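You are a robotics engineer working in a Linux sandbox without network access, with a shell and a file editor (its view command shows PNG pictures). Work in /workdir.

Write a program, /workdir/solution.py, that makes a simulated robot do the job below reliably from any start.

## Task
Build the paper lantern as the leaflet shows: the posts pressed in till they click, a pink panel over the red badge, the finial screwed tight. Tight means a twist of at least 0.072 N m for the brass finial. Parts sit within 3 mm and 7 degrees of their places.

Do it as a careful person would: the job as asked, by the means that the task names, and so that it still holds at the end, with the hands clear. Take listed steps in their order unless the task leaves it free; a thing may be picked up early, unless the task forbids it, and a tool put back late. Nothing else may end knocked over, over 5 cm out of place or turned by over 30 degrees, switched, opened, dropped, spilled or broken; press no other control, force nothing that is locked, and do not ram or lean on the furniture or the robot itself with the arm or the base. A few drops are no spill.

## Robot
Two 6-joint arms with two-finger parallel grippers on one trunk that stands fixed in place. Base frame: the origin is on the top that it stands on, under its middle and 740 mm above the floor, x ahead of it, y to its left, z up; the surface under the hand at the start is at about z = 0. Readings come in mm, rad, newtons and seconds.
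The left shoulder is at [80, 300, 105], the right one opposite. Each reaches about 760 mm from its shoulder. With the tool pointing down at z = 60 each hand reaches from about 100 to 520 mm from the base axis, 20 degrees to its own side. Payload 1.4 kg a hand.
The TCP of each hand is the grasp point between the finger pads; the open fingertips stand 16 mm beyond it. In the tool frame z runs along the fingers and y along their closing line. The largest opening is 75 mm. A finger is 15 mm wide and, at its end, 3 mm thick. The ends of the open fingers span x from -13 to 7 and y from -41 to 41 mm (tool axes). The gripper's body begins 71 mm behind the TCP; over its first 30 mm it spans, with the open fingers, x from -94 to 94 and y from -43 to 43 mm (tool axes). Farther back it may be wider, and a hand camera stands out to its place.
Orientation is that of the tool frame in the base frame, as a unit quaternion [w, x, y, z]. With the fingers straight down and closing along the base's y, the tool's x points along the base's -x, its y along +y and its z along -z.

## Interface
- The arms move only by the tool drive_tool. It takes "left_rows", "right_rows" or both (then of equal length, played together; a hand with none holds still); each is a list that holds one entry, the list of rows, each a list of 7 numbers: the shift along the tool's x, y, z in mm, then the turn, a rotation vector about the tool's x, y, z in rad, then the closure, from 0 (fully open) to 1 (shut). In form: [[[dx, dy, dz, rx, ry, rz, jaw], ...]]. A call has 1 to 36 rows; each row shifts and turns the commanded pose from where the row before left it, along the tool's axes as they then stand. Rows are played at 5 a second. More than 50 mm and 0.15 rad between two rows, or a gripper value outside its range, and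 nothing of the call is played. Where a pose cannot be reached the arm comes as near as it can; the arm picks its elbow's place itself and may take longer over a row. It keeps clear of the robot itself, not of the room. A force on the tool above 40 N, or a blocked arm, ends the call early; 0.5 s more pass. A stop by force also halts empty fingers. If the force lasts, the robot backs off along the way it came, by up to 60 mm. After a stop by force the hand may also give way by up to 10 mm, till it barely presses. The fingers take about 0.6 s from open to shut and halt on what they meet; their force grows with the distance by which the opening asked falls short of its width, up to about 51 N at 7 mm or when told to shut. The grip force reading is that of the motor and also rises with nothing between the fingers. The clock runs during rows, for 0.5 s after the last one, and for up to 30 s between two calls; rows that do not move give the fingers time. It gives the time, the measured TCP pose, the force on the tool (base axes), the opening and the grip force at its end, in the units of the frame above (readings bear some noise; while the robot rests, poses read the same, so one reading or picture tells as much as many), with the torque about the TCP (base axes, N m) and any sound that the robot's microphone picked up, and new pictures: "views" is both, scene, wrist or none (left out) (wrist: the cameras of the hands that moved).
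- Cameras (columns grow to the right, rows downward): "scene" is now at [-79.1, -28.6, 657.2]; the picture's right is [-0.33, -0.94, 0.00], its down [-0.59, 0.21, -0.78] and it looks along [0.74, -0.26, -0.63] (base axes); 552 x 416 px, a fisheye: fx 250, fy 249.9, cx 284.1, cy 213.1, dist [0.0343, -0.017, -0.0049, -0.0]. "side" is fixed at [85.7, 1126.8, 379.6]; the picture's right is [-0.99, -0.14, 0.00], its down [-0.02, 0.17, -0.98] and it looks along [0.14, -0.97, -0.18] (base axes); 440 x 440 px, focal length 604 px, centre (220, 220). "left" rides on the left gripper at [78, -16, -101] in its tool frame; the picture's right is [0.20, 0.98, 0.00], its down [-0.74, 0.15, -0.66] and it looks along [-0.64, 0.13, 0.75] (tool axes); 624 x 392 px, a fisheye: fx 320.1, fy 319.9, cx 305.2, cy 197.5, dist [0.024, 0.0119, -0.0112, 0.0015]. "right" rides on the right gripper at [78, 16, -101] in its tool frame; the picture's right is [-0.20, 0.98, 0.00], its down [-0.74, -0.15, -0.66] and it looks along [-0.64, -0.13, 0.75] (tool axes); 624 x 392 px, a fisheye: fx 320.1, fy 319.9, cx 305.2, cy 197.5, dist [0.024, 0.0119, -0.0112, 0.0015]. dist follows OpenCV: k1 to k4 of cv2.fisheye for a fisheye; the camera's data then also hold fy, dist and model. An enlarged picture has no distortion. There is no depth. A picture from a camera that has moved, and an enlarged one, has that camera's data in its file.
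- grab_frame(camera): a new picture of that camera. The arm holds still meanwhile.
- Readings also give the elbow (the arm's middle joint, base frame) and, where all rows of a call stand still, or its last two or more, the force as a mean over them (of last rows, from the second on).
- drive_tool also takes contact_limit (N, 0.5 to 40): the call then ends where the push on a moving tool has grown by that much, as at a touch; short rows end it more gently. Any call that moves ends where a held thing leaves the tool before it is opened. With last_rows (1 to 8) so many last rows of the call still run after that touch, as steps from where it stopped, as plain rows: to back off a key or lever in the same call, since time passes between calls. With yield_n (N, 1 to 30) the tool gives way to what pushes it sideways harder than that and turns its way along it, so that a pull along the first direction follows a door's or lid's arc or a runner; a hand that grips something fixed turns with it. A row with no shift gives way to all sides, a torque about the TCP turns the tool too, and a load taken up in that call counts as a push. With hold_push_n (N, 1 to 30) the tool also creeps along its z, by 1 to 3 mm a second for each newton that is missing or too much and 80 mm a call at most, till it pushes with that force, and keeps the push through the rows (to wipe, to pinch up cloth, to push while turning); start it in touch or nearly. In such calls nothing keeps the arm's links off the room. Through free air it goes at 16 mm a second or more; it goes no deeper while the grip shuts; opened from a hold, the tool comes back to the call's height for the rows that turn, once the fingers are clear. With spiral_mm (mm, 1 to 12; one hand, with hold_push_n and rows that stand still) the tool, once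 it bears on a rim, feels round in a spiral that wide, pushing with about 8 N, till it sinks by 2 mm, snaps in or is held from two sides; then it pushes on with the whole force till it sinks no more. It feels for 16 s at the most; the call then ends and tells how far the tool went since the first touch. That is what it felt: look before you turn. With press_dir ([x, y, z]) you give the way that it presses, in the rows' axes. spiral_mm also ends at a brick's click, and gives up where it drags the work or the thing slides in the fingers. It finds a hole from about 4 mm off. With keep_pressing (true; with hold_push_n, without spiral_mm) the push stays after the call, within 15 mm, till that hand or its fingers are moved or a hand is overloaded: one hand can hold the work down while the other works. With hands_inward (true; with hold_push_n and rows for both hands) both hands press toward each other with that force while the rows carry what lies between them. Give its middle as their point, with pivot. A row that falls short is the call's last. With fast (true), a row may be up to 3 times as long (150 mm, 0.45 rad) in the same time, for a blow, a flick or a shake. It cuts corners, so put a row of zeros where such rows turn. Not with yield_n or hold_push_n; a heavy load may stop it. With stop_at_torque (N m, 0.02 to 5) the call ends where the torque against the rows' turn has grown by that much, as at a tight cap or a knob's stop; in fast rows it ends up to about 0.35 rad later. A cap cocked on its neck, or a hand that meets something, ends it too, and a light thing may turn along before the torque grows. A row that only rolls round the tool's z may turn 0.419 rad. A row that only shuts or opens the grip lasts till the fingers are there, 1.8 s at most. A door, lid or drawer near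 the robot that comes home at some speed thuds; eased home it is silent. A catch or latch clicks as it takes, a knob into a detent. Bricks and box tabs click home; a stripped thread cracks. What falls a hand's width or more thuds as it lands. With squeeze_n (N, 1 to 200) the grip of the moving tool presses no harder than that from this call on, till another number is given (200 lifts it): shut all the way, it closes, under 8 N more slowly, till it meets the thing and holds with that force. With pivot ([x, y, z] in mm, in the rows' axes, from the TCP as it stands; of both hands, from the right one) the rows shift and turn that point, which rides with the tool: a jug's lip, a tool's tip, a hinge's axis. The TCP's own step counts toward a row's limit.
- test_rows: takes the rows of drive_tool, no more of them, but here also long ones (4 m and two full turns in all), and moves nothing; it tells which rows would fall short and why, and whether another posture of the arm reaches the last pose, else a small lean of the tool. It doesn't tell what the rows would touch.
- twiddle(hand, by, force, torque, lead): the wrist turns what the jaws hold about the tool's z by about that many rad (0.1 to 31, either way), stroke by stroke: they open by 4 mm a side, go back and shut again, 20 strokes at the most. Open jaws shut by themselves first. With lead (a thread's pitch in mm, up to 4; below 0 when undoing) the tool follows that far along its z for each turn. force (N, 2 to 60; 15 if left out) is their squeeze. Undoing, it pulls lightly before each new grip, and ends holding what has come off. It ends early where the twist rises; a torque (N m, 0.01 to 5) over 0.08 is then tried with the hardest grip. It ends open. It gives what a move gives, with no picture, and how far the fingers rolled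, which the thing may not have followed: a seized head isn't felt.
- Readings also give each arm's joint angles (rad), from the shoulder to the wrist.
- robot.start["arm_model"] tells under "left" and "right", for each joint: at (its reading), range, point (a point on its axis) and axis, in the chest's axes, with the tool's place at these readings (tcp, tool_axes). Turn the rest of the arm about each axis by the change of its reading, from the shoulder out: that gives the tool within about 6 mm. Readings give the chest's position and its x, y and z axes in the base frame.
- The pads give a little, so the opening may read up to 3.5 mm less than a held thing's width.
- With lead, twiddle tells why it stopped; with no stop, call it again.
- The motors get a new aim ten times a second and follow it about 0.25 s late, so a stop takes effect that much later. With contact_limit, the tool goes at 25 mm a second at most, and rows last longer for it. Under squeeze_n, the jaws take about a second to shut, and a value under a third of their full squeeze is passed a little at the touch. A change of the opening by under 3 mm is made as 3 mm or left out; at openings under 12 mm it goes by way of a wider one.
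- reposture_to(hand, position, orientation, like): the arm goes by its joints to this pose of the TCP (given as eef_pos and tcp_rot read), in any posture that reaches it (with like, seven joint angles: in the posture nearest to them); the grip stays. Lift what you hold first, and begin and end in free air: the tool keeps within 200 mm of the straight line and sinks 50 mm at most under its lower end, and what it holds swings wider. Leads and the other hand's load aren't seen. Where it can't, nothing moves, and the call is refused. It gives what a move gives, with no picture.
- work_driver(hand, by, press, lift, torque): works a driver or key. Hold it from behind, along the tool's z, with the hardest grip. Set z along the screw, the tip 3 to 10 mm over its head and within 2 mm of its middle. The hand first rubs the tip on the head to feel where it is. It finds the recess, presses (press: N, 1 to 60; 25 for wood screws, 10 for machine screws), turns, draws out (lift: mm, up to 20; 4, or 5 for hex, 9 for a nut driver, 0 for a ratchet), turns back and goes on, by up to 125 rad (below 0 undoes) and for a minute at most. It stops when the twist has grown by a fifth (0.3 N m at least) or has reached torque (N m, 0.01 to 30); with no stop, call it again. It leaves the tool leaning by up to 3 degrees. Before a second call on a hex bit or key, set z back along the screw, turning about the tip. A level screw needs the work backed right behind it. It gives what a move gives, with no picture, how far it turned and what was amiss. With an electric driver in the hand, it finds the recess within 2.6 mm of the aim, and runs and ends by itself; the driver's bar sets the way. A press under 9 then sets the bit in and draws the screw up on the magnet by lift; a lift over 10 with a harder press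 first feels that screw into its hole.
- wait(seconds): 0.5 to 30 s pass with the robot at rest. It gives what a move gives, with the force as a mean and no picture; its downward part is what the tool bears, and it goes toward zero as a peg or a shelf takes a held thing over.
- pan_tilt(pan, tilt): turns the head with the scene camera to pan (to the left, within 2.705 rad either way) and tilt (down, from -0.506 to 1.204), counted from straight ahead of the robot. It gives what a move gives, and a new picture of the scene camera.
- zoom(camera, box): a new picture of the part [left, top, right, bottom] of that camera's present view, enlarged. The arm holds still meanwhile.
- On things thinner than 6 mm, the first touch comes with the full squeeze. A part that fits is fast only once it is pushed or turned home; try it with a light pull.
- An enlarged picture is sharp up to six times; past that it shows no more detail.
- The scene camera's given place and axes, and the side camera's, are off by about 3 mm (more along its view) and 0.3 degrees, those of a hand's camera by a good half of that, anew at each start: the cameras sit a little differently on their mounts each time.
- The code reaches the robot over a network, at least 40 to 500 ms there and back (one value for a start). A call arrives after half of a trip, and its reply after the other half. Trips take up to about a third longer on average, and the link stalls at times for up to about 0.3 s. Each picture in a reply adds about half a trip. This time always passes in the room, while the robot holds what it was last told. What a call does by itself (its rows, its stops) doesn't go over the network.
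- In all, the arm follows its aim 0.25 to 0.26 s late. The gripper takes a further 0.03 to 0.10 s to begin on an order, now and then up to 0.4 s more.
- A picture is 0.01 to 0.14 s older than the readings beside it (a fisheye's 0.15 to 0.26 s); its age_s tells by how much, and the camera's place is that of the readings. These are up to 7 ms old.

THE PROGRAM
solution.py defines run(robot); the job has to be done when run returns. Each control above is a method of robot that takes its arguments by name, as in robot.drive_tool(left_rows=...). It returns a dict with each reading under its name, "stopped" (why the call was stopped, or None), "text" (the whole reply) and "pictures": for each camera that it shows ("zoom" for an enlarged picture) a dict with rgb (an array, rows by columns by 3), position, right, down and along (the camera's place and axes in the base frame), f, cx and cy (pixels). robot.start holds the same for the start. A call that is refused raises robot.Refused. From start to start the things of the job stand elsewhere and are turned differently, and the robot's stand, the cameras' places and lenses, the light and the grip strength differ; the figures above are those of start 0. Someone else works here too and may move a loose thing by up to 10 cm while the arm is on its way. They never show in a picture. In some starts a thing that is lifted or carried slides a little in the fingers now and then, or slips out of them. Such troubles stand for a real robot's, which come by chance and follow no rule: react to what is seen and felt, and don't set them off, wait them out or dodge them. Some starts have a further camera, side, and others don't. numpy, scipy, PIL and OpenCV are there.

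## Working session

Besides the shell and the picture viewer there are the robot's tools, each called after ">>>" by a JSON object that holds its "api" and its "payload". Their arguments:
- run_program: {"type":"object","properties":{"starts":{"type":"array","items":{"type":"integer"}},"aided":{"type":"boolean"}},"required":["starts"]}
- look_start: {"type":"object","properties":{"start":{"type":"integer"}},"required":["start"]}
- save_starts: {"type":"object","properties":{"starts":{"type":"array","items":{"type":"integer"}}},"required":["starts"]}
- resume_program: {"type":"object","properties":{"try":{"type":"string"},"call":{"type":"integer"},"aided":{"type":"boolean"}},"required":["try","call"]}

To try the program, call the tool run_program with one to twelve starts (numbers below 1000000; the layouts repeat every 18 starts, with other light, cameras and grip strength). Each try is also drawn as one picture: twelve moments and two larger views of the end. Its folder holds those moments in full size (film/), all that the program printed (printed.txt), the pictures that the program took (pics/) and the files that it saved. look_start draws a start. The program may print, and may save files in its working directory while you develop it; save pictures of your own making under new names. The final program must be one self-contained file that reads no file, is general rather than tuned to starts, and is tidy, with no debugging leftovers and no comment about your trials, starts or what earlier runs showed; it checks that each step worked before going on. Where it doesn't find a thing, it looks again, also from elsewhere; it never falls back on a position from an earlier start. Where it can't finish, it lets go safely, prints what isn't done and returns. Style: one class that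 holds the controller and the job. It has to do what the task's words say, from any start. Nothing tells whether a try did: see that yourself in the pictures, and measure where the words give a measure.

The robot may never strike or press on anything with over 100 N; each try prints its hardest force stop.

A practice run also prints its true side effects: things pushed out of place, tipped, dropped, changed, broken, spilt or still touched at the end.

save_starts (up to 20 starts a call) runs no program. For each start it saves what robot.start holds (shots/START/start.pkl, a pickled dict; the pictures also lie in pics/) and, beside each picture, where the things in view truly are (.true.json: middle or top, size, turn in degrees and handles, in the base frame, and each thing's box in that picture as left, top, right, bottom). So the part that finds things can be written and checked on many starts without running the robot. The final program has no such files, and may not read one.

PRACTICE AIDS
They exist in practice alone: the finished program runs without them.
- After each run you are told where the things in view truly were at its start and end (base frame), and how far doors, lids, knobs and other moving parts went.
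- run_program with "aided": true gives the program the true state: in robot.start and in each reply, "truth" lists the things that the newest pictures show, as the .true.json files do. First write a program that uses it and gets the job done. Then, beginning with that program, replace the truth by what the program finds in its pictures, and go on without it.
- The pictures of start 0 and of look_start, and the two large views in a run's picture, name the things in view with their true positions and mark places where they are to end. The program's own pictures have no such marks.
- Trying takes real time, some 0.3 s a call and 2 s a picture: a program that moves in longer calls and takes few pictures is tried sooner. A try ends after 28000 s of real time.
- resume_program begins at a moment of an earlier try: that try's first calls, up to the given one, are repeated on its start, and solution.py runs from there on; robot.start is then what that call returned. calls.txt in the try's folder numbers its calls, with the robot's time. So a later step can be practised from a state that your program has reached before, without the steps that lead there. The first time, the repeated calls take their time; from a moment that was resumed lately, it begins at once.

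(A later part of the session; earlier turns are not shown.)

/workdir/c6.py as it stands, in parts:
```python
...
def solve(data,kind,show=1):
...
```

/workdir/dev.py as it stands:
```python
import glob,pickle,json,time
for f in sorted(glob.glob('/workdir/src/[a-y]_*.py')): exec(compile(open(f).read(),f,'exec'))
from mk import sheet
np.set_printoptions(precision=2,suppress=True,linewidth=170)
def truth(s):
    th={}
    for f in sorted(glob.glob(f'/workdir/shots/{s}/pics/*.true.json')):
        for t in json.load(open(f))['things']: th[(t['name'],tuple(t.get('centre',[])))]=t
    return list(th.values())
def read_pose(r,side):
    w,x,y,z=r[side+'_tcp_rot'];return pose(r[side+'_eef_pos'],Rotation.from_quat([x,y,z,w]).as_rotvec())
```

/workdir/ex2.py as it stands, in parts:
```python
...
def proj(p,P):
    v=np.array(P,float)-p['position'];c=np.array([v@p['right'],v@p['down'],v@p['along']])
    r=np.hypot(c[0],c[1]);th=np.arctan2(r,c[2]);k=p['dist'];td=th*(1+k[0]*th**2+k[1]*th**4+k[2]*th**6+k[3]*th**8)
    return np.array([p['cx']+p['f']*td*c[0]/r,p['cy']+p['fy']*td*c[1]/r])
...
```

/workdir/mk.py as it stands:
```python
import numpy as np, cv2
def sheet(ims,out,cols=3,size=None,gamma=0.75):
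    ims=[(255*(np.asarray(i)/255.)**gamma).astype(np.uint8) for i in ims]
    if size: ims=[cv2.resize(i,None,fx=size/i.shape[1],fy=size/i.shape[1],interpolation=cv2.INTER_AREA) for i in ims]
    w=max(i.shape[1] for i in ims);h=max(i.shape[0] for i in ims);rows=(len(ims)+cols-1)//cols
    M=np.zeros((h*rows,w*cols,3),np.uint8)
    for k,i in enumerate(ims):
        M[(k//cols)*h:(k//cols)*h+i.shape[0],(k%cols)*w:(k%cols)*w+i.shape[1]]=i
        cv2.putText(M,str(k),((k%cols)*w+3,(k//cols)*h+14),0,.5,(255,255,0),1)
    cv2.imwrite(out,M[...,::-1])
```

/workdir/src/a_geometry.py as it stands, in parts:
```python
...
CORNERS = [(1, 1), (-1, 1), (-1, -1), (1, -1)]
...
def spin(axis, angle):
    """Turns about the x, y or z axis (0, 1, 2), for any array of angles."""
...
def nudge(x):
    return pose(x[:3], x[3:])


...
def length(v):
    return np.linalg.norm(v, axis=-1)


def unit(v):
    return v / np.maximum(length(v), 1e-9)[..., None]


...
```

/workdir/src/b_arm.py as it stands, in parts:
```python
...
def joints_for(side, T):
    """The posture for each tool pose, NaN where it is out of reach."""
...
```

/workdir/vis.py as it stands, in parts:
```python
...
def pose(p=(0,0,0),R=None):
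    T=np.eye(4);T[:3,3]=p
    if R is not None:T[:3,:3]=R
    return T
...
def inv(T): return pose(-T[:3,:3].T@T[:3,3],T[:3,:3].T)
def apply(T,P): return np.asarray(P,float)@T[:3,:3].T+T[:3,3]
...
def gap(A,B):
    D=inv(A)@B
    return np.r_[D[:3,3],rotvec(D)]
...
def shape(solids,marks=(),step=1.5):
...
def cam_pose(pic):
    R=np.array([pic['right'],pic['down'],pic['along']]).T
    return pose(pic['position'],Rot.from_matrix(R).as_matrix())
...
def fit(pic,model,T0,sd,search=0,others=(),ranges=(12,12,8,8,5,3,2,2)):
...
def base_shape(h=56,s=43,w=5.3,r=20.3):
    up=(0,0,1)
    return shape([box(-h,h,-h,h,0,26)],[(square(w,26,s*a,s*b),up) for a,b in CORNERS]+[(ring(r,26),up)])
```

```bash
cd /workdir; cat > c8.py <<'E'
exec(open('dev.py').read())
import vis
M=vis.base_shape(56,43,5.36,20.15);side='right'
L=pickle.load(open('runs/008_start1/log.pkl','rb'))
W=pose((309,-114,0),(0,0,-np.pi/2));E=None;ref=None
for tag,T,r,z in L[1:]:
    R=read_pose(r,side);qc=joints_for(side,T);q=joints_for(side,R);s=''
    if z:
        pic=z['pictures']['zoom'];C=vis.cam_pose(pic)
        if E is None: f=vis.fit(pic,M,inv(C)@W,[20,20,20,.1,.1,.1],search=120,ranges=(25,20,12,12,8,8,5,3,2,2));E=C@f.T
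        f=vis.fit(pic,M,inv(C)@E,[3,3,3,.02,.02,.02],ranges=(12,8,5,3,2,2))
        p=apply(C@f.T,[0,0,26])-apply(E,[0,0,26]);s=f'seen {p} {np.array(gap(E,C@f.T)[3:])*1e3} {f.score:.2f}'
    if tag in('j1','j2','j3','j5','j0','j4'):
        k=int(tag[1]);print(tag,'cmd %.1f read %.1f lag %.1f'%(qc[k]*1e3,q[k]*1e3,(qc-q)[k]*1e3),s)
    elif tag!='up':print(tag,((qc-q)*1e3).round(1),'dp',(T[:3,3]-R[:3,3]).round(1),'F',r[side+'_mean force'],s)
E
python3 c8.py
```

```text
go [  3.3 -18.3  10.9  -6.6   4.4  -7.2] dp [-1.2 -1.   2.3] F [4.47, 2.5, 2.59] 
tiny [  3.1 -18.   10.5  -6.5   4.4  -7.4] dp [-1.1 -1.   2.3] F [3.69, 2.4, 2.02] 
tiny [  2.9 -18.   10.1  -6.2   4.4  -5.7] dp [-1.1 -1.   2.4] F [3.79, 2.09, 2.24] 
tiny [  2.7 -17.6   9.7  -6.    4.4  -5.9] dp [-1.  -1.   2.4] F [3.51, 1.95, 2.07] 
tiny [  2.5 -17.3   9.4  -6.1   4.4  -6.1] dp [-0.9 -1.   2.4] F [3.59, 1.95, 2.08] 
tiny [  2.7 -17.1   9.   -6.    4.4  -5.8] dp [-0.9 -0.9  2.4] F [3.75, 2.12, 2.12] 
tiny [  2.6 -16.8   8.8  -6.    4.4  -6. ] dp [-0.8 -0.9  2.4] F [3.84, 2.15, 1.97] 
tiny [  2.6 -16.8   8.7  -5.9   4.4  -6. ] dp [-0.8 -0.9  2.4] F [3.29, 2.13, 1.6] 
tiny [  2.4 -16.4   7.9  -5.5   4.4  -6.2] dp [-0.7 -0.9  2.5] F [3.83, 2.25, 1.6] 
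j0 cmd 634.7 read 630.3 lag 4.4 seen [ 0.  0. -0.] [0.03 0.04 0.  ] 0.99
j0 cmd 636.7 read 632.0 lag 4.7 seen [-0.25 -0.03  0.28] [ 0.08  0.54 -0.16] 1.00
j0 cmd 638.7 read 632.0 lag 6.7 seen [-0.19 -0.03  0.29] [ 0.04  0.54 -0.23] 0.99
j0 cmd 640.7 read 633.6 lag 7.1 seen [-0.29  0.01  0.28] [-0.11  0.43 -0.29] 0.98
j0 cmd 642.7 read 638.7 lag 4.0 seen [-0.03  0.5  -0.03] [-0.13  0.87 -0.02] 0.98
j0 cmd 644.7 read 644.0 lag 0.7 seen [-0.15  0.29 -0.  ] [-0.61  0.88 -0.54] 0.97
j0 cmd 646.7 read 644.4 lag 2.3 seen [-0.31  0.43  0.02] [-0.66  0.86 -0.22] 0.98
j0 cmd 648.7 read 644.6 lag 4.1 seen [-0.24  0.44  0.03] [-0.55  0.9  -0.24] 0.98
j0 cmd 650.7 read 646.4 lag 4.3 seen [-0.29  0.5   0.03] [-0.94  0.67 -0.36] 0.97
j0 cmd 652.7 read 648.2 lag 4.5 seen [-0.3   0.54  0.03] [-0.81  0.73 -0.64] 0.95
j0 cmd 654.7 read 652.8 lag 1.9 seen [-0.33  0.65  0.16] [-1.68  0.74 -0.23] 0.94
j0 cmd 656.7 read 657.1 lag -0.4 seen [-0.29  0.63  0.29] [-2.1   0.84 -0.56] 0.94
j0 cmd 654.7 read 656.7 lag -2.0 seen [-0.22  0.49  0.29] [-2.02  0.69 -1.05] 0.95
j0 cmd 652.7 read 655.3 lag -2.6 seen [-0.03  0.02  0.19] [-2.31  0.6  -2.14] 0.94
j0 cmd 650.7 read 653.3 lag -2.6 seen [ 0.35 -0.51  0.2 ] [-1.98  0.65 -4.1 ] 0.94
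j0 cmd 648.7 read 651.5 lag -2.8 seen [ 0.74 -0.82  0.22] [-1.76  0.78 -5.31] 0.94
j0 cmd 646.7 read 650.4 lag -3.7 seen [ 0.6  -0.88 -0.02] [-1.65  0.6  -5.33] 0.94
j0 cmd 644.7 read 648.0 lag -3.3 seen [ 0.77 -1.07  0.05] [-1.69  0.26 -6.19] 0.94
j0 cmd 642.7 read 646.9 lag -4.2 seen [ 0.76 -1.12  0.01] [-1.58  0.2  -5.95] 0.95
j0 cmd 640.7 read 641.9 lag -1.2 seen [ 0.62 -1.05  0.1 ] [-1.51  0.66 -5.11] 0.97
j0 cmd 638.7 read 641.9 lag -3.2 seen [ 0.59 -1.12  0.09] [-1.54  0.61 -5.1 ] 0.97
j0 cmd 636.7 read 640.9 lag -4.2 seen [ 0.56 -0.93  0.02] [-1.2   0.36 -5.84] 0.97
j0 cmd 634.7 read 639.6 lag -4.9 seen [ 0.6  -0.91 -0.12] [-1.5   0.04 -5.69] 0.98
j0 cmd 632.7 read 638.0 lag -5.3 seen [ 0.66 -1.29  0.08] [-1.11  0.2  -5.99] 0.96
j4 cmd 2.3 read -4.3 lag 6.6 seen [ 0.78 -1.34  0.05] [-0.91  0.01 -5.45] 0.98
j4 cmd 6.3 read -2.4 lag 8.7 seen [ 0.89 -1.56 -0.01] [-0.02 -0.63 -5.34] 0.97
j4 cmd 10.3 read -2.4 lag 12.7 seen [ 0.91 -1.63 -0.02] [ 0.21 -0.51 -5.43] 0.99
j4 cmd 14.3 read 5.7 lag 8.5 seen [ 0.66 -1.42 -0.09] [-0.56 -1.11 -5.04] 0.98
j4 cmd 18.3 read 5.7 lag 12.5 seen [ 0.75 -1.39 -0.1 ] [-0.45 -1.12 -5.14] 0.98
j4 cmd 22.3 read 12.1 lag 10.2 seen [ 0.41 -1.26  0.08] [-1.03 -1.36 -4.11] 0.98
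j4 cmd 26.3 read 12.0 lag 14.3 seen [ 0.64 -1.63  0.04] [-1.08 -1.14 -4.96] 0.99
j4 cmd 30.3 read 21.0 lag 9.3 seen [ 0.2  -1.08  0.  ] [-1.45 -1.33 -3.75] 0.98
j4 cmd 34.3 read 20.9 lag 13.4 seen [ 0.53 -1.63 -0.04] [-1.48 -1.68 -5.22] 0.98
j4 cmd 38.3 read 29.1 lag 9.1 seen [ 0.41 -1.91  0.12] [-1.4  -2.02 -5.01] 0.98
j4 cmd 42.3 read 35.4 lag 6.9 seen [ 0.27 -1.49 -0.  ] [-1.68 -2.14 -3.67] 0.99
j4 cmd 46.3 read 35.4 lag 10.9 seen [ 0.32 -1.61 -0.  ] [-1.59 -2.17 -4.28] 0.98
j4 cmd 42.3 read 35.4 lag 6.9 seen [ 0.33 -1.58 -0.01] [-1.68 -2.24 -4.3 ] 0.99
j4 cmd 38.3 read 35.6 lag 2.7 seen [ 0.05 -1.26 -0.01] [-1.85 -1.51 -3.84] 0.99
j4 cmd 34.3 read 32.9 lag 1.4 seen [ 0.23 -1.31  0.13] [-2.09 -0.63 -4.55] 0.99
j4 cmd 30.3 read 33.8 lag -3.5 seen [-0.27 -0.34  0.27] [-1.61 -0.52 -2.31] 0.99
j4 cmd 26.3 read 31.0 lag -4.7 seen [-0.3  -0.69  0.26] [-3.07  0.18 -3.46] 0.99
j4 cmd 22.3 read 31.1 lag -8.8 seen [-0.69 -0.15  0.23] [-3.04  0.28 -1.83] 0.99
j4 cmd 18.3 read 27.3 lag -9.0 seen [-0.62  0.11  0.18] [-2.96  1.48 -1.6 ] 0.98
j4 cmd 14.3 read 27.3 lag -13.1 seen [-0.82  0.36  0.17] [-2.83  1.46 -0.98] 0.99
j4 cmd 10.3 read 18.3 lag -8.1 seen [-0.42 -0.16  0.2 ] [-3.19  1.79 -3.03] 0.98
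j4 cmd 6.3 read 18.5 lag -12.2 seen [-0.7   0.22  0.15] [-3.28  1.84 -1.8 ] 0.98
j4 cmd 2.3 read 12.9 lag -10.6 seen [-0.71  0.35  0.05] [-2.82  1.68 -1.41] 0.98
j4 cmd -1.7 read 13.0 lag -14.7 seen [-0.88  0.57  0.06] [-2.91  1.65 -0.84] 0.98
j5 cmd -13.2 read -13.4 lag 0.2 seen [-0.46  0.09  0.06] [-2.57  2.11 -3.03] 0.98
j5 cmd -9.2 read -13.4 lag 4.2 
j5 cmd -5.2 read -7.2 lag 1.9 
j5 cmd -1.2 read -2.8 lag 1.6 seen [-0.53  0.05  0.01] [-2.52  1.31 -2.55] 0.98
j5 cmd 2.8 read -0.2 lag 3.0 
j5 cmd 6.8 read 0.0 lag 6.8 
j5 cmd 10.8 read 4.8 lag 6.0 seen [-0.28  0.03 -0.04] [-2.69  1.54 -3.59] 0.97
j5 cmd 14.8 read 8.3 lag 6.5 
j5 cmd 18.8 read 13.6 lag 5.2 
j5 cmd 22.8 read 19.0 lag 3.8 seen [-0.54  0.29 -0.13] [-2.86  1.71 -2.51] 0.96
j5 cmd 18.8 read 19.0 lag -0.2 seen [-0.53  0.28 -0.03] [-2.93  1.54 -2.53] 0.96
j5 cmd 14.8 read 18.3 lag -3.5 
j5 cmd 10.8 read 14.7 lag -4.0 
j5 cmd 6.8 read 14.7 lag -7.9 seen [-0.02 -0.42  0.08] [-2.31  1.41 -3.44] 0.96
j5 cmd 2.8 read 14.2 lag -11.4 
j5 cmd -1.2 read 14.2 lag -15.4 
j5 cmd -5.2 read 6.7 lag -11.9 seen [-0.56  0.07 -0.07] [-2.78  1.75 -1.19] 0.97
j5 cmd -9.2 read 2.2 lag -11.4 
j5 cmd -13.2 read -6.9 lag -6.3 
j5 cmd -17.2 read -6.8 lag -10.4 seen [-0.31 -0.12  0.13] [-2.73  1.78 -2.03] 0.97
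j1 cmd 151.7 read 156.3 lag -4.6 seen [-0.36 -0.05  0.05] [-2.34  1.95 -1.72] 0.97
j1 cmd 155.7 read 155.0 lag 0.8 
j1 cmd 159.7 read 156.9 lag 2.9 
j1 cmd 163.7 read 156.7 lag 7.0 seen [-0.32 -0.51 -0.38] [-2.85  1.4  -3.8 ] 0.98
j1 cmd 167.7 read 157.4 lag 10.3 
j1 cmd 171.7 read 169.3 lag 2.5 
j1 cmd 175.7 read 173.2 lag 2.5 seen [-0.05 -0.85 -0.61] [-3.32  1.84 -4.23] 0.99
j1 cmd 179.7 read 173.1 lag 6.6 
j1 cmd 183.7 read 178.1 lag 5.6 
j1 cmd 187.7 read 178.9 lag 8.8 seen [-0.87 -0.48 -0.7 ] [-3.52  0.6  -2.58] 0.99
j1 cmd 183.7 read 178.9 lag 4.8 seen [-0.71 -0.57 -0.53] [-3.77  1.39 -3.42] 0.99
j1 cmd 179.7 read 178.7 lag 1.0 
j1 cmd 175.7 read 178.1 lag -2.4 
j1 cmd 171.7 read 178.8 lag -7.1 seen [-0.53 -0.62 -0.25] [-2.93  1.96 -4.15] 0.99
j1 cmd 167.7 read 178.0 lag -10.3 
j1 cmd 163.7 read 175.5 lag -11.8 
j1 cmd 159.7 read 172.8 lag -13.0 seen [-0.27 -0.74  0.13] [-2.22  2.45 -3.89] 0.99
j1 cmd 155.7 read 172.1 lag -16.3 
j1 cmd 151.7 read 170.5 lag -18.7 
j1 cmd 147.7 read 170.5 lag -22.8 seen [-0.11 -0.98  0.24] [-2.37  2.17 -4.74] 0.99
j2 cmd 1558.7 read 1550.4 lag 8.4 seen [ 0.04 -0.78  0.31] [-2.15  2.4  -4.57] 0.98
j2 cmd 1562.7 read 1553.1 lag 9.7 
j2 cmd 1566.7 read 1561.2 lag 5.6 
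j2 cmd 1570.7 read 1561.9 lag 8.9 seen [-0.1  -0.91  0.05] [-2.44  2.32 -4.88] 0.97
j2 cmd 1574.7 read 1571.5 lag 3.2 
j2 cmd 1578.7 read 1577.5 lag 1.2 
j2 cmd 1582.7 read 1583.0 lag -0.3 seen [-0.63 -0.43  0.24] [-3.48  2.09 -4.46] 0.93
j2 cmd 1586.7 read 1584.0 lag 2.8 
j2 cmd 1590.7 read 1591.1 lag -0.3 
j2 cmd 1594.7 read 1590.3 lag 4.4 seen [-0.97 -0.42 -0.09] [-3.16  3.09 -4.26] 0.96
j2 cmd 1590.7 read 1590.4 lag 0.3 seen [-1.   -0.67 -0.15] [-3.55  2.78 -4.62] 0.95
j2 cmd 1586.7 read 1588.8 lag -2.0 
j2 cmd 1582.7 read 1589.7 lag -7.0 
j2 cmd 1578.7 read 1589.0 lag -10.2 seen [-0.93 -0.47 -0.08] [-3.28  2.56 -3.91] 0.95
j2 cmd 1574.7 read 1586.1 lag -11.4 
j2 cmd 1570.7 read 1583.0 lag -12.2 
j2 cmd 1566.7 read 1573.4 lag -6.7 seen [-0.47 -0.53 -0.06] [-3.61  1.76 -4.53] 0.97
j2 cmd 1562.7 read 1569.7 lag -7.0 
j2 cmd 1558.7 read 1570.1 lag -11.4 
j2 cmd 1554.7 read 1559.2 lag -4.5 seen [-0.1  -0.62  0.04] [-3.    1.24 -4.53] 0.98
j3 cmd 1343.2 read 1336.1 lag 7.1 seen [-0.19 -0.67  0.07] [-3.24  1.24 -4.39] 0.98
j3 cmd 1347.2 read 1336.9 lag 10.3 
j3 cmd 1351.2 read 1343.9 lag 7.3 
j3 cmd 1355.2 read 1345.5 lag 9.7 seen [-0.71 -0.31  0.24] [-2.96  1.33 -2.98] 0.97
j3 cmd 1359.2 read 1352.1 lag 7.1 
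j3 cmd 1363.2 read 1352.4 lag 10.8 
j3 cmd 1367.2 read 1354.4 lag 12.8 seen [-0.66 -0.55  0.02] [-4.7   0.84 -4.2 ] 0.98
j3 cmd 1371.2 read 1359.1 lag 12.0 
j3 cmd 1375.2 read 1365.2 lag 10.0 
j3 cmd 1379.2 read 1365.6 lag 13.6 seen [-1.17 -0.81 -0.2 ] [-3.68  1.88 -4.57] 0.98
j3 cmd 1375.2 read 1365.6 lag 9.6 seen [-1.4  -0.44 -0.29] [-3.91  1.83 -3.48] 1.00
j3 cmd 1371.2 read 1365.0 lag 6.1 
j3 cmd 1367.2 read 1363.6 lag 3.5 
j3 cmd 1363.2 read 1364.6 lag -1.4 seen [-0.64  0.08 -0.16] [-1.93  2.01 -2.58] 0.99
j3 cmd 1359.2 read 1365.0 lag -5.8 
j3 cmd 1355.2 read 1362.8 lag -7.7 
j3 cmd 1351.2 read 1362.8 lag -11.7 seen [-0.24 -0.14 -0.17] [-2.01  2.63 -4.23] 0.98
j3 cmd 1347.2 read 1353.2 lag -6.0 
j3 cmd 1343.2 read 1353.1 lag -10.0 
j3 cmd 1339.2 read 1346.3 lag -7.2 seen [-0.11 -0.14  0.11] [-2.41  2.08 -3.89] 0.98
dither [ 1.  -3.9 -1.1 -2.7 -1.8  0.4] dp [0.2 0.9 1.3] F [-1.67, -0.75, -1.54] seen [ 0.09 -0.99 -0.15] [-2.35  0.3  -4.1 ] 0.97
dither [ 0.5 -1.9 -3.2  1.  -2.8 -1.4] dp [-0.   0.7  1.3] F [-0.32, -0.11, -0.56] seen [-0.29 -0.73  0.06] [-2.09  0.35 -3.42] 0.97
dither [-2.4  0.8 -6.6  3.5 -2.8 -1.7] dp [0.7 0.1 1.4] F [-0.07, -0.68, -0.66] seen [-0.15 -0.63 -0.11] [-0.86  0.16 -3.23] 0.99
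dither [-0.6 -4.7  4.9 -4.7 -2.2 -3. ] dp [-0.1 -0.   0. ] F [1.93, 1.12, 1.24] seen [ 0.03 -0.94  0.19] [-0.54 -0.73 -2.6 ] 0.98
dither [-1.7 -4.   1.6  1.8 -4.1 -0.7] dp [-0.9 -0.4  0.7] F [-0.92, -0.57, -0.47] seen [ 0.71 -1.06 -0.31] [ 3.64  1.92 -3.86] 0.98
dither [-1.3 -0.6 -5.1  2.3 -0.4 -0.5] dp [0.6 0.  1.4] F [1.41, 0.49, 0.29] seen [-0.34  0.77  0.2 ] [-2.68  0.61 -1.85] 0.87
dither [-2.2 -3.4  2.3  0.4 -1.3 -4. ] dp [-0.3 -0.9  0.4] F [-1.22, -0.83, -0.69] seen [ 0.3  -0.05  0.16] [-0.47  0.6  -3.6 ] 0.98
dither [-3.3 -4.1 -8.1  5.9 -0.5 -0.8] dp [ 0.6 -0.7  3.1] F [-0.4, -0.95, -1.54] seen [-0.22  0.04 -0.01] [-1.04 -0.76 -2.05] 0.97
dither [ 1.2 -3.8 -4.   2.3 -0.   1.2] dp [-0.1  0.4  2. ] F [-2.65, -2.13, -2.18] seen [-0.19 -0.51 -0.04] [-2.71  0.5  -3.04] 0.98
dither [ 0.5 -2.8 -3.6  3.3 -1.8 -3.2] dp [-0.3  0.2  1.7] F [-1.01, -0.08, -0.94] seen [ 0.41 -0.22  0.1 ] [-2.65  1.75 -5.38] 0.92
down [ -5.7 -11.8  10.2 -11.8   6.   -4.2] dp [ 1.8 -2.2  0.6] F [2.86, 2.18, 2.21] seen [ 0.19 -0.42  0.06] [-0.48  0.31 -3.92] 0.98
down [ -1.5 -11.2  10.7  -8.5   7.   -2. ] dp [ 0.4 -1.8  0.4] F [3.11, 2.9, 2.78] seen [ 0.91 -1.18 -0.03] [ 0.14  0.15 -5.65] 0.97
down [ -2.6 -14.9   9.1  -5.8   5.6  -3.1] dp [ 0.1 -2.2  1.8] F [3.2, 2.76, 2.81] seen [ 0.59 -0.98 -0.09] [-0.23  0.66 -4.89] 0.98
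down [ -2.2 -14.3   9.4  -8.6   6.2  -2.7] dp [ 0.6 -1.8  1.5] F [3.49, 3.09, 2.56] seen [ 0.47 -0.91 -0.08] [-0.23  0.98 -4.57] 0.99
down [ -3.6 -15.3   7.9  -6.5   4.2  -3.9] dp [ 0.5 -2.   2.2] F [4.39, 3.27, 2.83] seen [ 0.42 -0.85 -0.02] [-0.42  0.79 -4.5 ] 0.98
down [ -2.  -12.    4.   -6.    4.4  -2.4] dp [ 0.9 -1.1  2.2] F [4.74, 3.84, 3.16] seen [ 0.47 -0.89  0.14] [-0.52  0.67 -4.82] 0.97
down [ -2.5 -12.9   8.9 -10.1   4.3  -2.9] dp [ 0.9 -1.3  1.2] F [3.1, 2.78, 2.42] seen [ 0.68 -1.01 -0.06] [-0.48  0.16 -4.97] 0.98
down [ -2.6 -12.7  10.3  -7.3   5.   -3. ] dp [ 0.2 -2.   0.9] F [4.11, 3.27, 3.01] seen [ 0.62 -0.85  0.13] [ 0.12  0.46 -3.93] 0.98
down [ -3.2 -12.    6.6  -6.1   5.5  -3.6] dp [ 0.8 -1.9  1.6] F [3.8, 2.72, 2.27] seen [ 0.32 -0.53  0.17] [ 0.01  0.52 -3.11] 0.98
down [  0.1 -11.2   7.6  -8.    5.8  -0.3] dp [ 0.4 -0.9  1.1] F [3.85, 3.92, 2.74] seen [ 0.92 -1.19  0.08] [-0.24  0.45 -5.  ] 0.99
down [ -3.4 -10.3  -1.6  -2.2   4.3  -1.9] dp [ 1.4 -1.2  3.1] F [4.9, 3.36, 3.24] seen [ 0.38 -0.31  0.21] [-0.18  0.53 -3.59] 0.97
down [ -2.3 -10.6  12.3  -6.8   5.8  -0.2] dp [-0.2 -2.2 -0.1] F [3.34, 2.16, 3.19] seen [ 0.43 -0.28  0.18] [-0.18  0.8  -2.95] 0.99
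```

```bash
cd /workdir
cat > src/c_parts.py <<'E'
# ---------------------------------------------------------------- the parts' shapes

def box(x0, x1, y0, y1, z0, z1):
    return [(x, y, z) for x in (x0, x1) for y in (y0, y1) for z in (z0, z1)]


def ring(radius, z, x=0, y=0, sides=24):
    return [(x + radius * np.cos(a), y + radius * np.sin(a), z)
            for a in np.arange(sides) * 2 * np.pi / sides]


def square(half, z, x=0, y=0):
    return [(x + half * a, y + half * b, z) for a, b in CORNERS]


def lathe(*profile, sides=24):
    return [p for radius, z in profile for p in ring(radius, z, sides=sides)]


def fourfold(points):
    return [apply(spin(2, k * np.pi / 2), points) for k in range(4)]


def make_shape(solids, marks=(), step=1.5):
    """A union of convex solids, with points along its edges and its flat marks."""
    planes, edges = [], []
    for k, corners in enumerate(solids):
        hull = ConvexHull(np.array(corners, float))
        planes.append(np.unique(hull.equations.round(5), axis=0))
        for i, triangle in enumerate(hull.simplices):
            for c, j in enumerate(hull.neighbors[i]):
                n1, n2 = hull.equations[i, :3], hull.equations[j, :3]
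                if j > i and n1 @ n2 < 0.9999:
                    edges.append((*hull.points[np.delete(triangle, c)], n1, n2, k))
    for corners, normal in marks:
        corners = np.array(corners, float)
        edges += [(a, b, normal, normal, -1) for a, b in zip(corners, np.roll(corners, -1, 0))]
    rows = []
    for a, b, n1, n2, k in edges:
        n = max(1, round(length(b - a) / step))
        rows += [np.r_[a + (b - a) * (i + .5) / n, unit(b - a), n1, n2, k, length(b - a) / n]
                 for i in range(n)]
    rows = np.array(rows)
    for k, faces in enumerate(planes):
        buried = (rows[:, :3] @ faces[:, :3].T + faces[:, 3]).max(1) < 0.03
        rows = rows[~(buried & (rows[:, 12] != k) & (rows[:, 12] >= 0))]
    corners = np.concatenate(solids)
    low, high = corners.min(0), corners.max(0)
    return Record(points=rows[:, :3], tangent=rows[:, 3:6], n1=rows[:, 6:9], n2=rows[:, 9:12],
                  mark=rows[:, 12] < 0, step=rows[:, 13], planes=planes, solids=solids,
                  middle=(low + high) / 2, half=(high - low) / 2)


E
cat > src/d_vision.py <<'E'
# ---------------------------------------------------------------- outlines in pictures

def camera_pose(picture):
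    axes = np.array([picture['right'], picture['down'], picture['along']]).T
    return pose(picture['position'], Rotation.from_matrix(axes).as_rotvec())


def project(picture, points):
    """The pixels of points given in the camera's frame."""
    if 'dist' in picture:
        radius = np.maximum(length(points[..., :2]), 1e-9)
        angle = np.arctan2(radius, points[..., 2])
        scale = angle * np.polyval([*picture['dist'][::-1], 1], np.minimum(angle ** 2, 2)) / radius
    else:
        scale = 1 / np.maximum(points[..., 2], 1e-3)
    focal = [picture['f'], picture.get('fy', picture['f'])]
    return points[..., :2] * scale[..., None] * focal + [picture['cx'] - .5, picture['cy'] - .5]


def in_picture(picture, pixels, border=3):
    size = np.array(picture['rgb'].shape[1::-1])
    return ((pixels > border) & (pixels < size - 1 - border)).all(-1)


def behind_shape(points, shape, T, margin):
    """Which points of the camera's frame the shape at pose T hides."""
    eye = inv(T)[:3, 3]
    rays = apply(inv(T), points) - eye
    hidden = np.zeros(len(points), bool)
    for faces in shape.planes:
        slope = rays @ faces[:, :3].T
        slope = np.where(abs(slope) < 1e-9, 1e-9, slope)
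        cross = -(faces[:, :3] @ eye + faces[:, 3] - margin) / slope
        enter = np.where(slope < 0, cross, 0).max(1, initial=0)
        hidden |= enter < np.where(slope > 0, cross, 1).min(1, initial=1)
    return hidden


def behind_balls(points, middles, radii):
    """Which points of the camera's frame the balls hide."""
    along = unit(points) @ middles.T
    aside = (middles ** 2).sum(1) - along ** 2
    return ((aside < radii ** 2) & (along > 0) & (along < length(points)[:, None] + radii / 2)).any(1)


def outline(picture, shape, T, hides, most=400):
    """The points of the shape's outline and creases that the picture should show."""
    sight = unit(inv(T)[:3, 3] - shape.points)
    a, b = (sight * shape.n1).sum(1), (sight * shape.n2).sum(1)
    rim = a * b < 0
    crease = (np.minimum(a, b) > 0.12) & (((shape.n1 * shape.n2).sum(1) < 0.8) | shape.mark)
    index = np.flatnonzero(rim | crease)
    index = index[in_picture(picture, project(picture, apply(T, shape.points[index])))]
    stride = max(1, len(index) // most)
    index = index[::stride]
    points = apply(T, shape.points[index])
    free = ~behind_shape(points, shape, T, -0.15) & ~hides(points)
    index, points = index[free], points[free]
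    pixels = project(picture, points)

    def in_pixels(direction):
        return (project(picture, points + 0.1 * direction[index] @ T[:3, :3].T) - pixels) * 10

    along = in_pixels(shape.tangent)
    normal = unit(along[:, ::-1] * [1, -1])
    normal[(normal * in_pixels(shape.n1 + shape.n2)).sum(1) < 0] *= -1
    return Record(points=shape.points[index], pixels=pixels, normal=normal, rim=rim[index],
                  firm=rim[index] | shape.mark[index],
                  size=length(along) * shape.step[index] * stride)


def smoothed(picture):
    if 'smooth' not in picture:
        picture['smooth'] = cv2.GaussianBlur(
            np.sqrt(picture['rgb'].astype(np.float32) + 4) * 16, (0, 0), 0.8)
    return picture['smooth']


def edge_offsets(picture, line, reach):
    """For each outline point, how far off the likeliest edge lies, and its strength."""
    steps = np.arange(-reach - 2, reach + 2.25, 0.5)
    tangent = line.normal[:, ::-1] * [-1, 1]
    profile = 0
    for aside in (-1.5, 0, 1.5):
        at = ((line.pixels + aside * tangent)[:, None]
              + steps[:, None] * line.normal[:, None]).astype(np.float32)
        profile += cv2.remap(smoothed(picture), at[..., 0], at[..., 1], cv2.INTER_LINEAR,
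                             borderMode=cv2.BORDER_REPLICATE) / 3
    slope = length(profile[:, 4:] - profile[:, :-4]) / 2
    before, here, after, steps = slope[:, :-2], slope[:, 1:-1], slope[:, 2:], steps[3:-3]
    merit = ((here >= before) & (here > after)) * here / (here + 6) * np.exp(-(steps / reach) ** 2)
    best = np.arange(len(merit)), merit.argmax(1)
    bend = np.minimum(before[best] - 2 * here[best] + after[best], -1e-6)
    offset = steps[best[1]] + 0.25 * np.clip((before[best] - after[best]) / bend, -2, 2)
    return offset, here[best] * (merit[best] > 0)


def pixel_slopes(picture, T, points):
    """How the points' pixels move with a nudge of the pose: (points, 2, 6)."""
    pixels = project(picture, apply(T, points))
    return np.stack([(project(picture, apply(T @ nudge(x), points)) - pixels) / x.sum()
                     for x in np.diag([.02] * 3 + [2e-4] * 3)], -1)


def best_shift(picture, line, reach):
    """The shift in pixels that lays the outline on the most edges."""
    coarse = max(1, int(reach / 25))
    if ('slopes', coarse) not in picture:
        image = cv2.resize(cv2.GaussianBlur(smoothed(picture), (0, 0), .6 * coarse + .4), None,
                           fx=1 / coarse, fy=1 / coarse, interpolation=cv2.INTER_AREA)
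        picture['slopes', coarse] = [
            np.pad(cv2.Sobel(image, cv2.CV_32F, *way) / 8, ((54, 54), (54, 54), (0, 0)))
            for way in ((1, 0), (0, 1))]
    dx, dy = picture['slopes', coarse]
    r, merit = int(reach / coarse) + 1, 0
    for i in np.linspace(0, len(line.pixels) - 1, min(150, len(line.pixels))).astype(int):
        x, y = np.round((line.pixels[i] + .5) / coarse - .5).astype(int) + 54
        window = np.s_[y - r:y + r + 1, x - r:x + r + 1]
        slope = length(dx[window] * line.normal[i, 0] + dy[window] * line.normal[i, 1])
        merit += slope / (slope + 6) * line.size[i]
    return (np.array(np.unravel_index(merit.argmax(), merit.shape))[::-1] - r) * coarse


def fit_from(picture, shape, T, expected, spread, hides, reaches):
    """Pulls the outline at pose T onto the edges. Returns None if too little of it shows."""
    prior = np.zeros((7, 7))
    prior[:6, :6] = inv(spread)
    prior[6, 6] = 1 / (0.2 + 0.08 * picture['f'] / length(T[:3, 3])) ** 2
    for reach in reaches:
        line = outline(picture, shape, T, hides)
        if len(line.size) < 12:
            return None
        offset, strength = edge_offsets(picture, line, reach)
        J = np.c_[np.einsum('ni,nik->nk', line.normal, pixel_slopes(picture, T, line.points)),
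                  line.rim]
        trust = np.minimum(line.size, 12) / 6 * (strength / (strength + 4)) ** 2 * (strength > 1)
        x, away = np.zeros(7), np.r_[gap(expected, T), 0]
        for k in range(6):
            weight = trust / (1 + ((offset - J @ x) / max(.5, reach / (2 + k))) ** 2) ** 2
            H = J.T @ (J * weight[:, None])
            x = np.linalg.solve(H + prior, J.T @ (weight * offset) - prior @ away)
        T = T @ nudge(x[:6])
    miss = offset - J @ x
    pull = J.T @ (weight * miss) - prior[6] * x[6]
    H[6, 6] += prior[6, 6]
    swell = H[:6, 6] / H[6, 6]
    counted = line.size * np.where(line.firm, 1, .3)
    matched = np.exp(-miss ** 2) * np.clip(strength / 2 - .4, 0, 1)
    return Record(T=T, information=H[:6, :6] - np.outer(swell, H[6, :6]),
                  pull=pull[:6] - swell * pull[6], score=counted @ matched / counted.sum(),
                  shown=counted.sum(), line=line, miss=miss)


def fit_outline(picture, shape, expected, spread, hides, tries=6):
    """The best fit of the shape near its expected pose in the camera's frame."""
    line = outline(picture, shape, expected, hides)
    if len(line.size) < 12:
        return None
    slopes = pixel_slopes(picture, expected, line.points)
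    doubt = np.sqrt(np.einsum('nik,kl,nil->n', slopes, spread, slopes).mean())
    reaches = [r for r in (14, 9, 6) if r < 3 * doubt + 3] + [4, 2.5, 2]
    draws = np.random.default_rng(0).multivariate_normal(np.zeros(6), spread, tries)
    draws[0] = 0
    best = None
    for k, draw in enumerate(draws):
        T = expected @ nudge(draw)
        if doubt > 5 or k:
            line = outline(picture, shape, T, hides)
            if len(line.size) < 12:
                continue
            slope = pixel_slopes(picture, T, line.points).mean(0)
            shift = best_shift(picture, line, min(2.5 * doubt + 3, 200))
            T = T @ nudge(spread @ slope.T @ np.linalg.solve(slope @ spread @ slope.T, shift))
        fit = fit_from(picture, shape, T, expected, spread, hides, reaches)
        if fit:
            away = gap(expected, fit.T)
            fit.surprise = away @ np.linalg.solve(spread, away)
            fit.merit = fit.score - 0.004 * fit.surprise
            if not best or fit.merit > best.merit:
                best = fit
        if best and best.merit > 0.88 - 0.02 * k:
            break
    return best


E
cat >> dev.py <<'E'
def nothing(p):return np.zeros(len(p),bool)
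def draw(pic,items,scale=1,gamma=.7):
    im=cv2.resize((255*(pic['rgb']/255.)**gamma).astype(np.uint8),None,fx=scale,fy=scale,interpolation=cv2.INTER_CUBIC)
    for it in items:
        line=it if not isinstance(it,tuple) else outline(pic,it[0],it[1],nothing,2000)
        for u in line.pixels: cv2.circle(im,tuple(np.round((u+.5)*scale-.5).astype(int)),1 if scale>1 else 0,(0,255,0),-1)
    return im
E
python3 - <<'E'
import pickle
from mk import *
L=pickle.load(open('runs/004_start0/log.pkl','rb'))
g=lambda i:list(L[i][2]['pictures'].values())[0]['rgb']
sheet([g(i) for i in (9,13,19,23,31,26)],'tmp/a.png',3,gamma=.55)
print(L[0][2]['pictures']['zoom'].keys())
E
python3 - <<'E'
exec(open('/workdir/dev.py').read())
for t in truth(0): print({k:v for k,v in t.items() if k not in('box',)})
E
```

```text
dict_keys(['position', 'right', 'down', 'along', 'f', 'cx', 'cy', 'age_s', 'rgb'])
{'name': 'lantern base', 'centre': [268.0, -136.0, 13.0], 'size': [112.0, 113.0, 26.0], 'yaw': -97.0, 'tilt': 0, 'foot_top_z': [0.0, 26.0]}
{'name': 'lantern panel', 'centre': [210.0, 110.0, 63.0], 'size': [75.0, 2.0, 110.0], 'yaw': -82.0, 'tilt': 2, 'foot_top_z': [8.0, 118.0]}
{'name': 'lantern panel', 'centre': [349.0, 130.0, 63.0], 'size': [75.0, 2.0, 110.0], 'yaw': -82.0, 'tilt': 2, 'foot_top_z': [8.0, 118.0]}
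{'name': 'lantern panel', 'centre': [280.0, 120.0, 63.0], 'size': [75.0, 2.0, 110.0], 'yaw': -82.0, 'tilt': 2, 'foot_top_z': [8.0, 118.0]}
{'name': 'lantern panel', 'centre': [418.0, 141.0, 63.0], 'size': [75.0, 2.0, 110.0], 'yaw': -82.0, 'tilt': 2, 'foot_top_z': [8.0, 118.0]}
{'name': 'battery tea light', 'centre': [474.0, -384.0, 32.0], 'size': [38.0, 38.0, 47.0], 'yaw': -89.0, 'tilt': 0, 'foot_top_z': [8.0, 55.0]}
{'name': 'top frame', 'centre': [232.0, -405.0, 39.0], 'size': [108.0, 108.0, 62.0], 'yaw': -56.0, 'tilt': 0, 'foot_top_z': [8.0, 70.0]}
{'name': 'lantern roof', 'centre': [407.0, -483.0, 34.0], 'size': [117.0, 117.0, 51.0], 'yaw': -170.0, 'tilt': 0, 'foot_top_z': [8.0, 59.0]}
{'name': 'lantern post', 'centre': [225.0, -1.0, 77.0], 'size': [18.0, 18.0, 129.0], 'yaw': -82.0, 'tilt': 0, 'foot_top_z': [12.0, 141.0]}
{'name': 'lantern post', 'centre': [294.0, 9.0, 77.0], 'size': [18.0, 18.0, 129.0], 'yaw': -82.0, 'tilt': 0, 'foot_top_z': [12.0, 141.0]}
{'name': 'lantern post', 'centre': [363.0, 19.0, 77.0], 'size': [18.0, 18.0, 129.0], 'yaw': -82.0, 'tilt': 0, 'foot_top_z': [12.0, 141.0]}
{'name': 'lantern post', 'centre': [433.0, 30.0, 77.0], 'size': [18.0, 18.0, 129.0], 'yaw': -82.0, 'tilt': 0, 'foot_top_z': [12.0, 141.0]}
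{'name': 'brass finial', 'centre': [403.0, -665.0, 12.0], 'size': [24.0, 24.0, 30.0], 'yaw': -108.0, 'tilt': 90, 'foot_top_z': [0.0, 24.0]}
{'name': 'tea towel', 'centre': [326.0, 367.0, 21.0], 'corners': [[207.0, 443.0, 20.0], [207.0, 282.0, 19.0], [443.0, 296.0, 7.0], [443.0, 437.0, 7.0]], 'top_z': 55.0, 'own_corners': [[207.0, 438.0, 7.0], [207.0, 282.0, 19.0], [443.0, 296.0, 7.0], [443.0, 437.0, 7.0]], 'lies_open': 0.32}
{'name': 'linen tray', 'centre': [325.0, 365.0, 20.0], 'size': [180.0, 250.0, 40.0], 'yaw': -90.0, 'tilt': 0, 'foot_top_z': [0.0, 40.0]}
{'name': 'teapot lid', 'centre': [646.0, 297.0, 129.0], 'size': [86.0, 86.0, 40.0], 'yaw': -70.0, 'tilt': 0, 'foot_top_z': [109.0, 149.0], 'handles': [[646.0, 297.0, 145.0]]}
```

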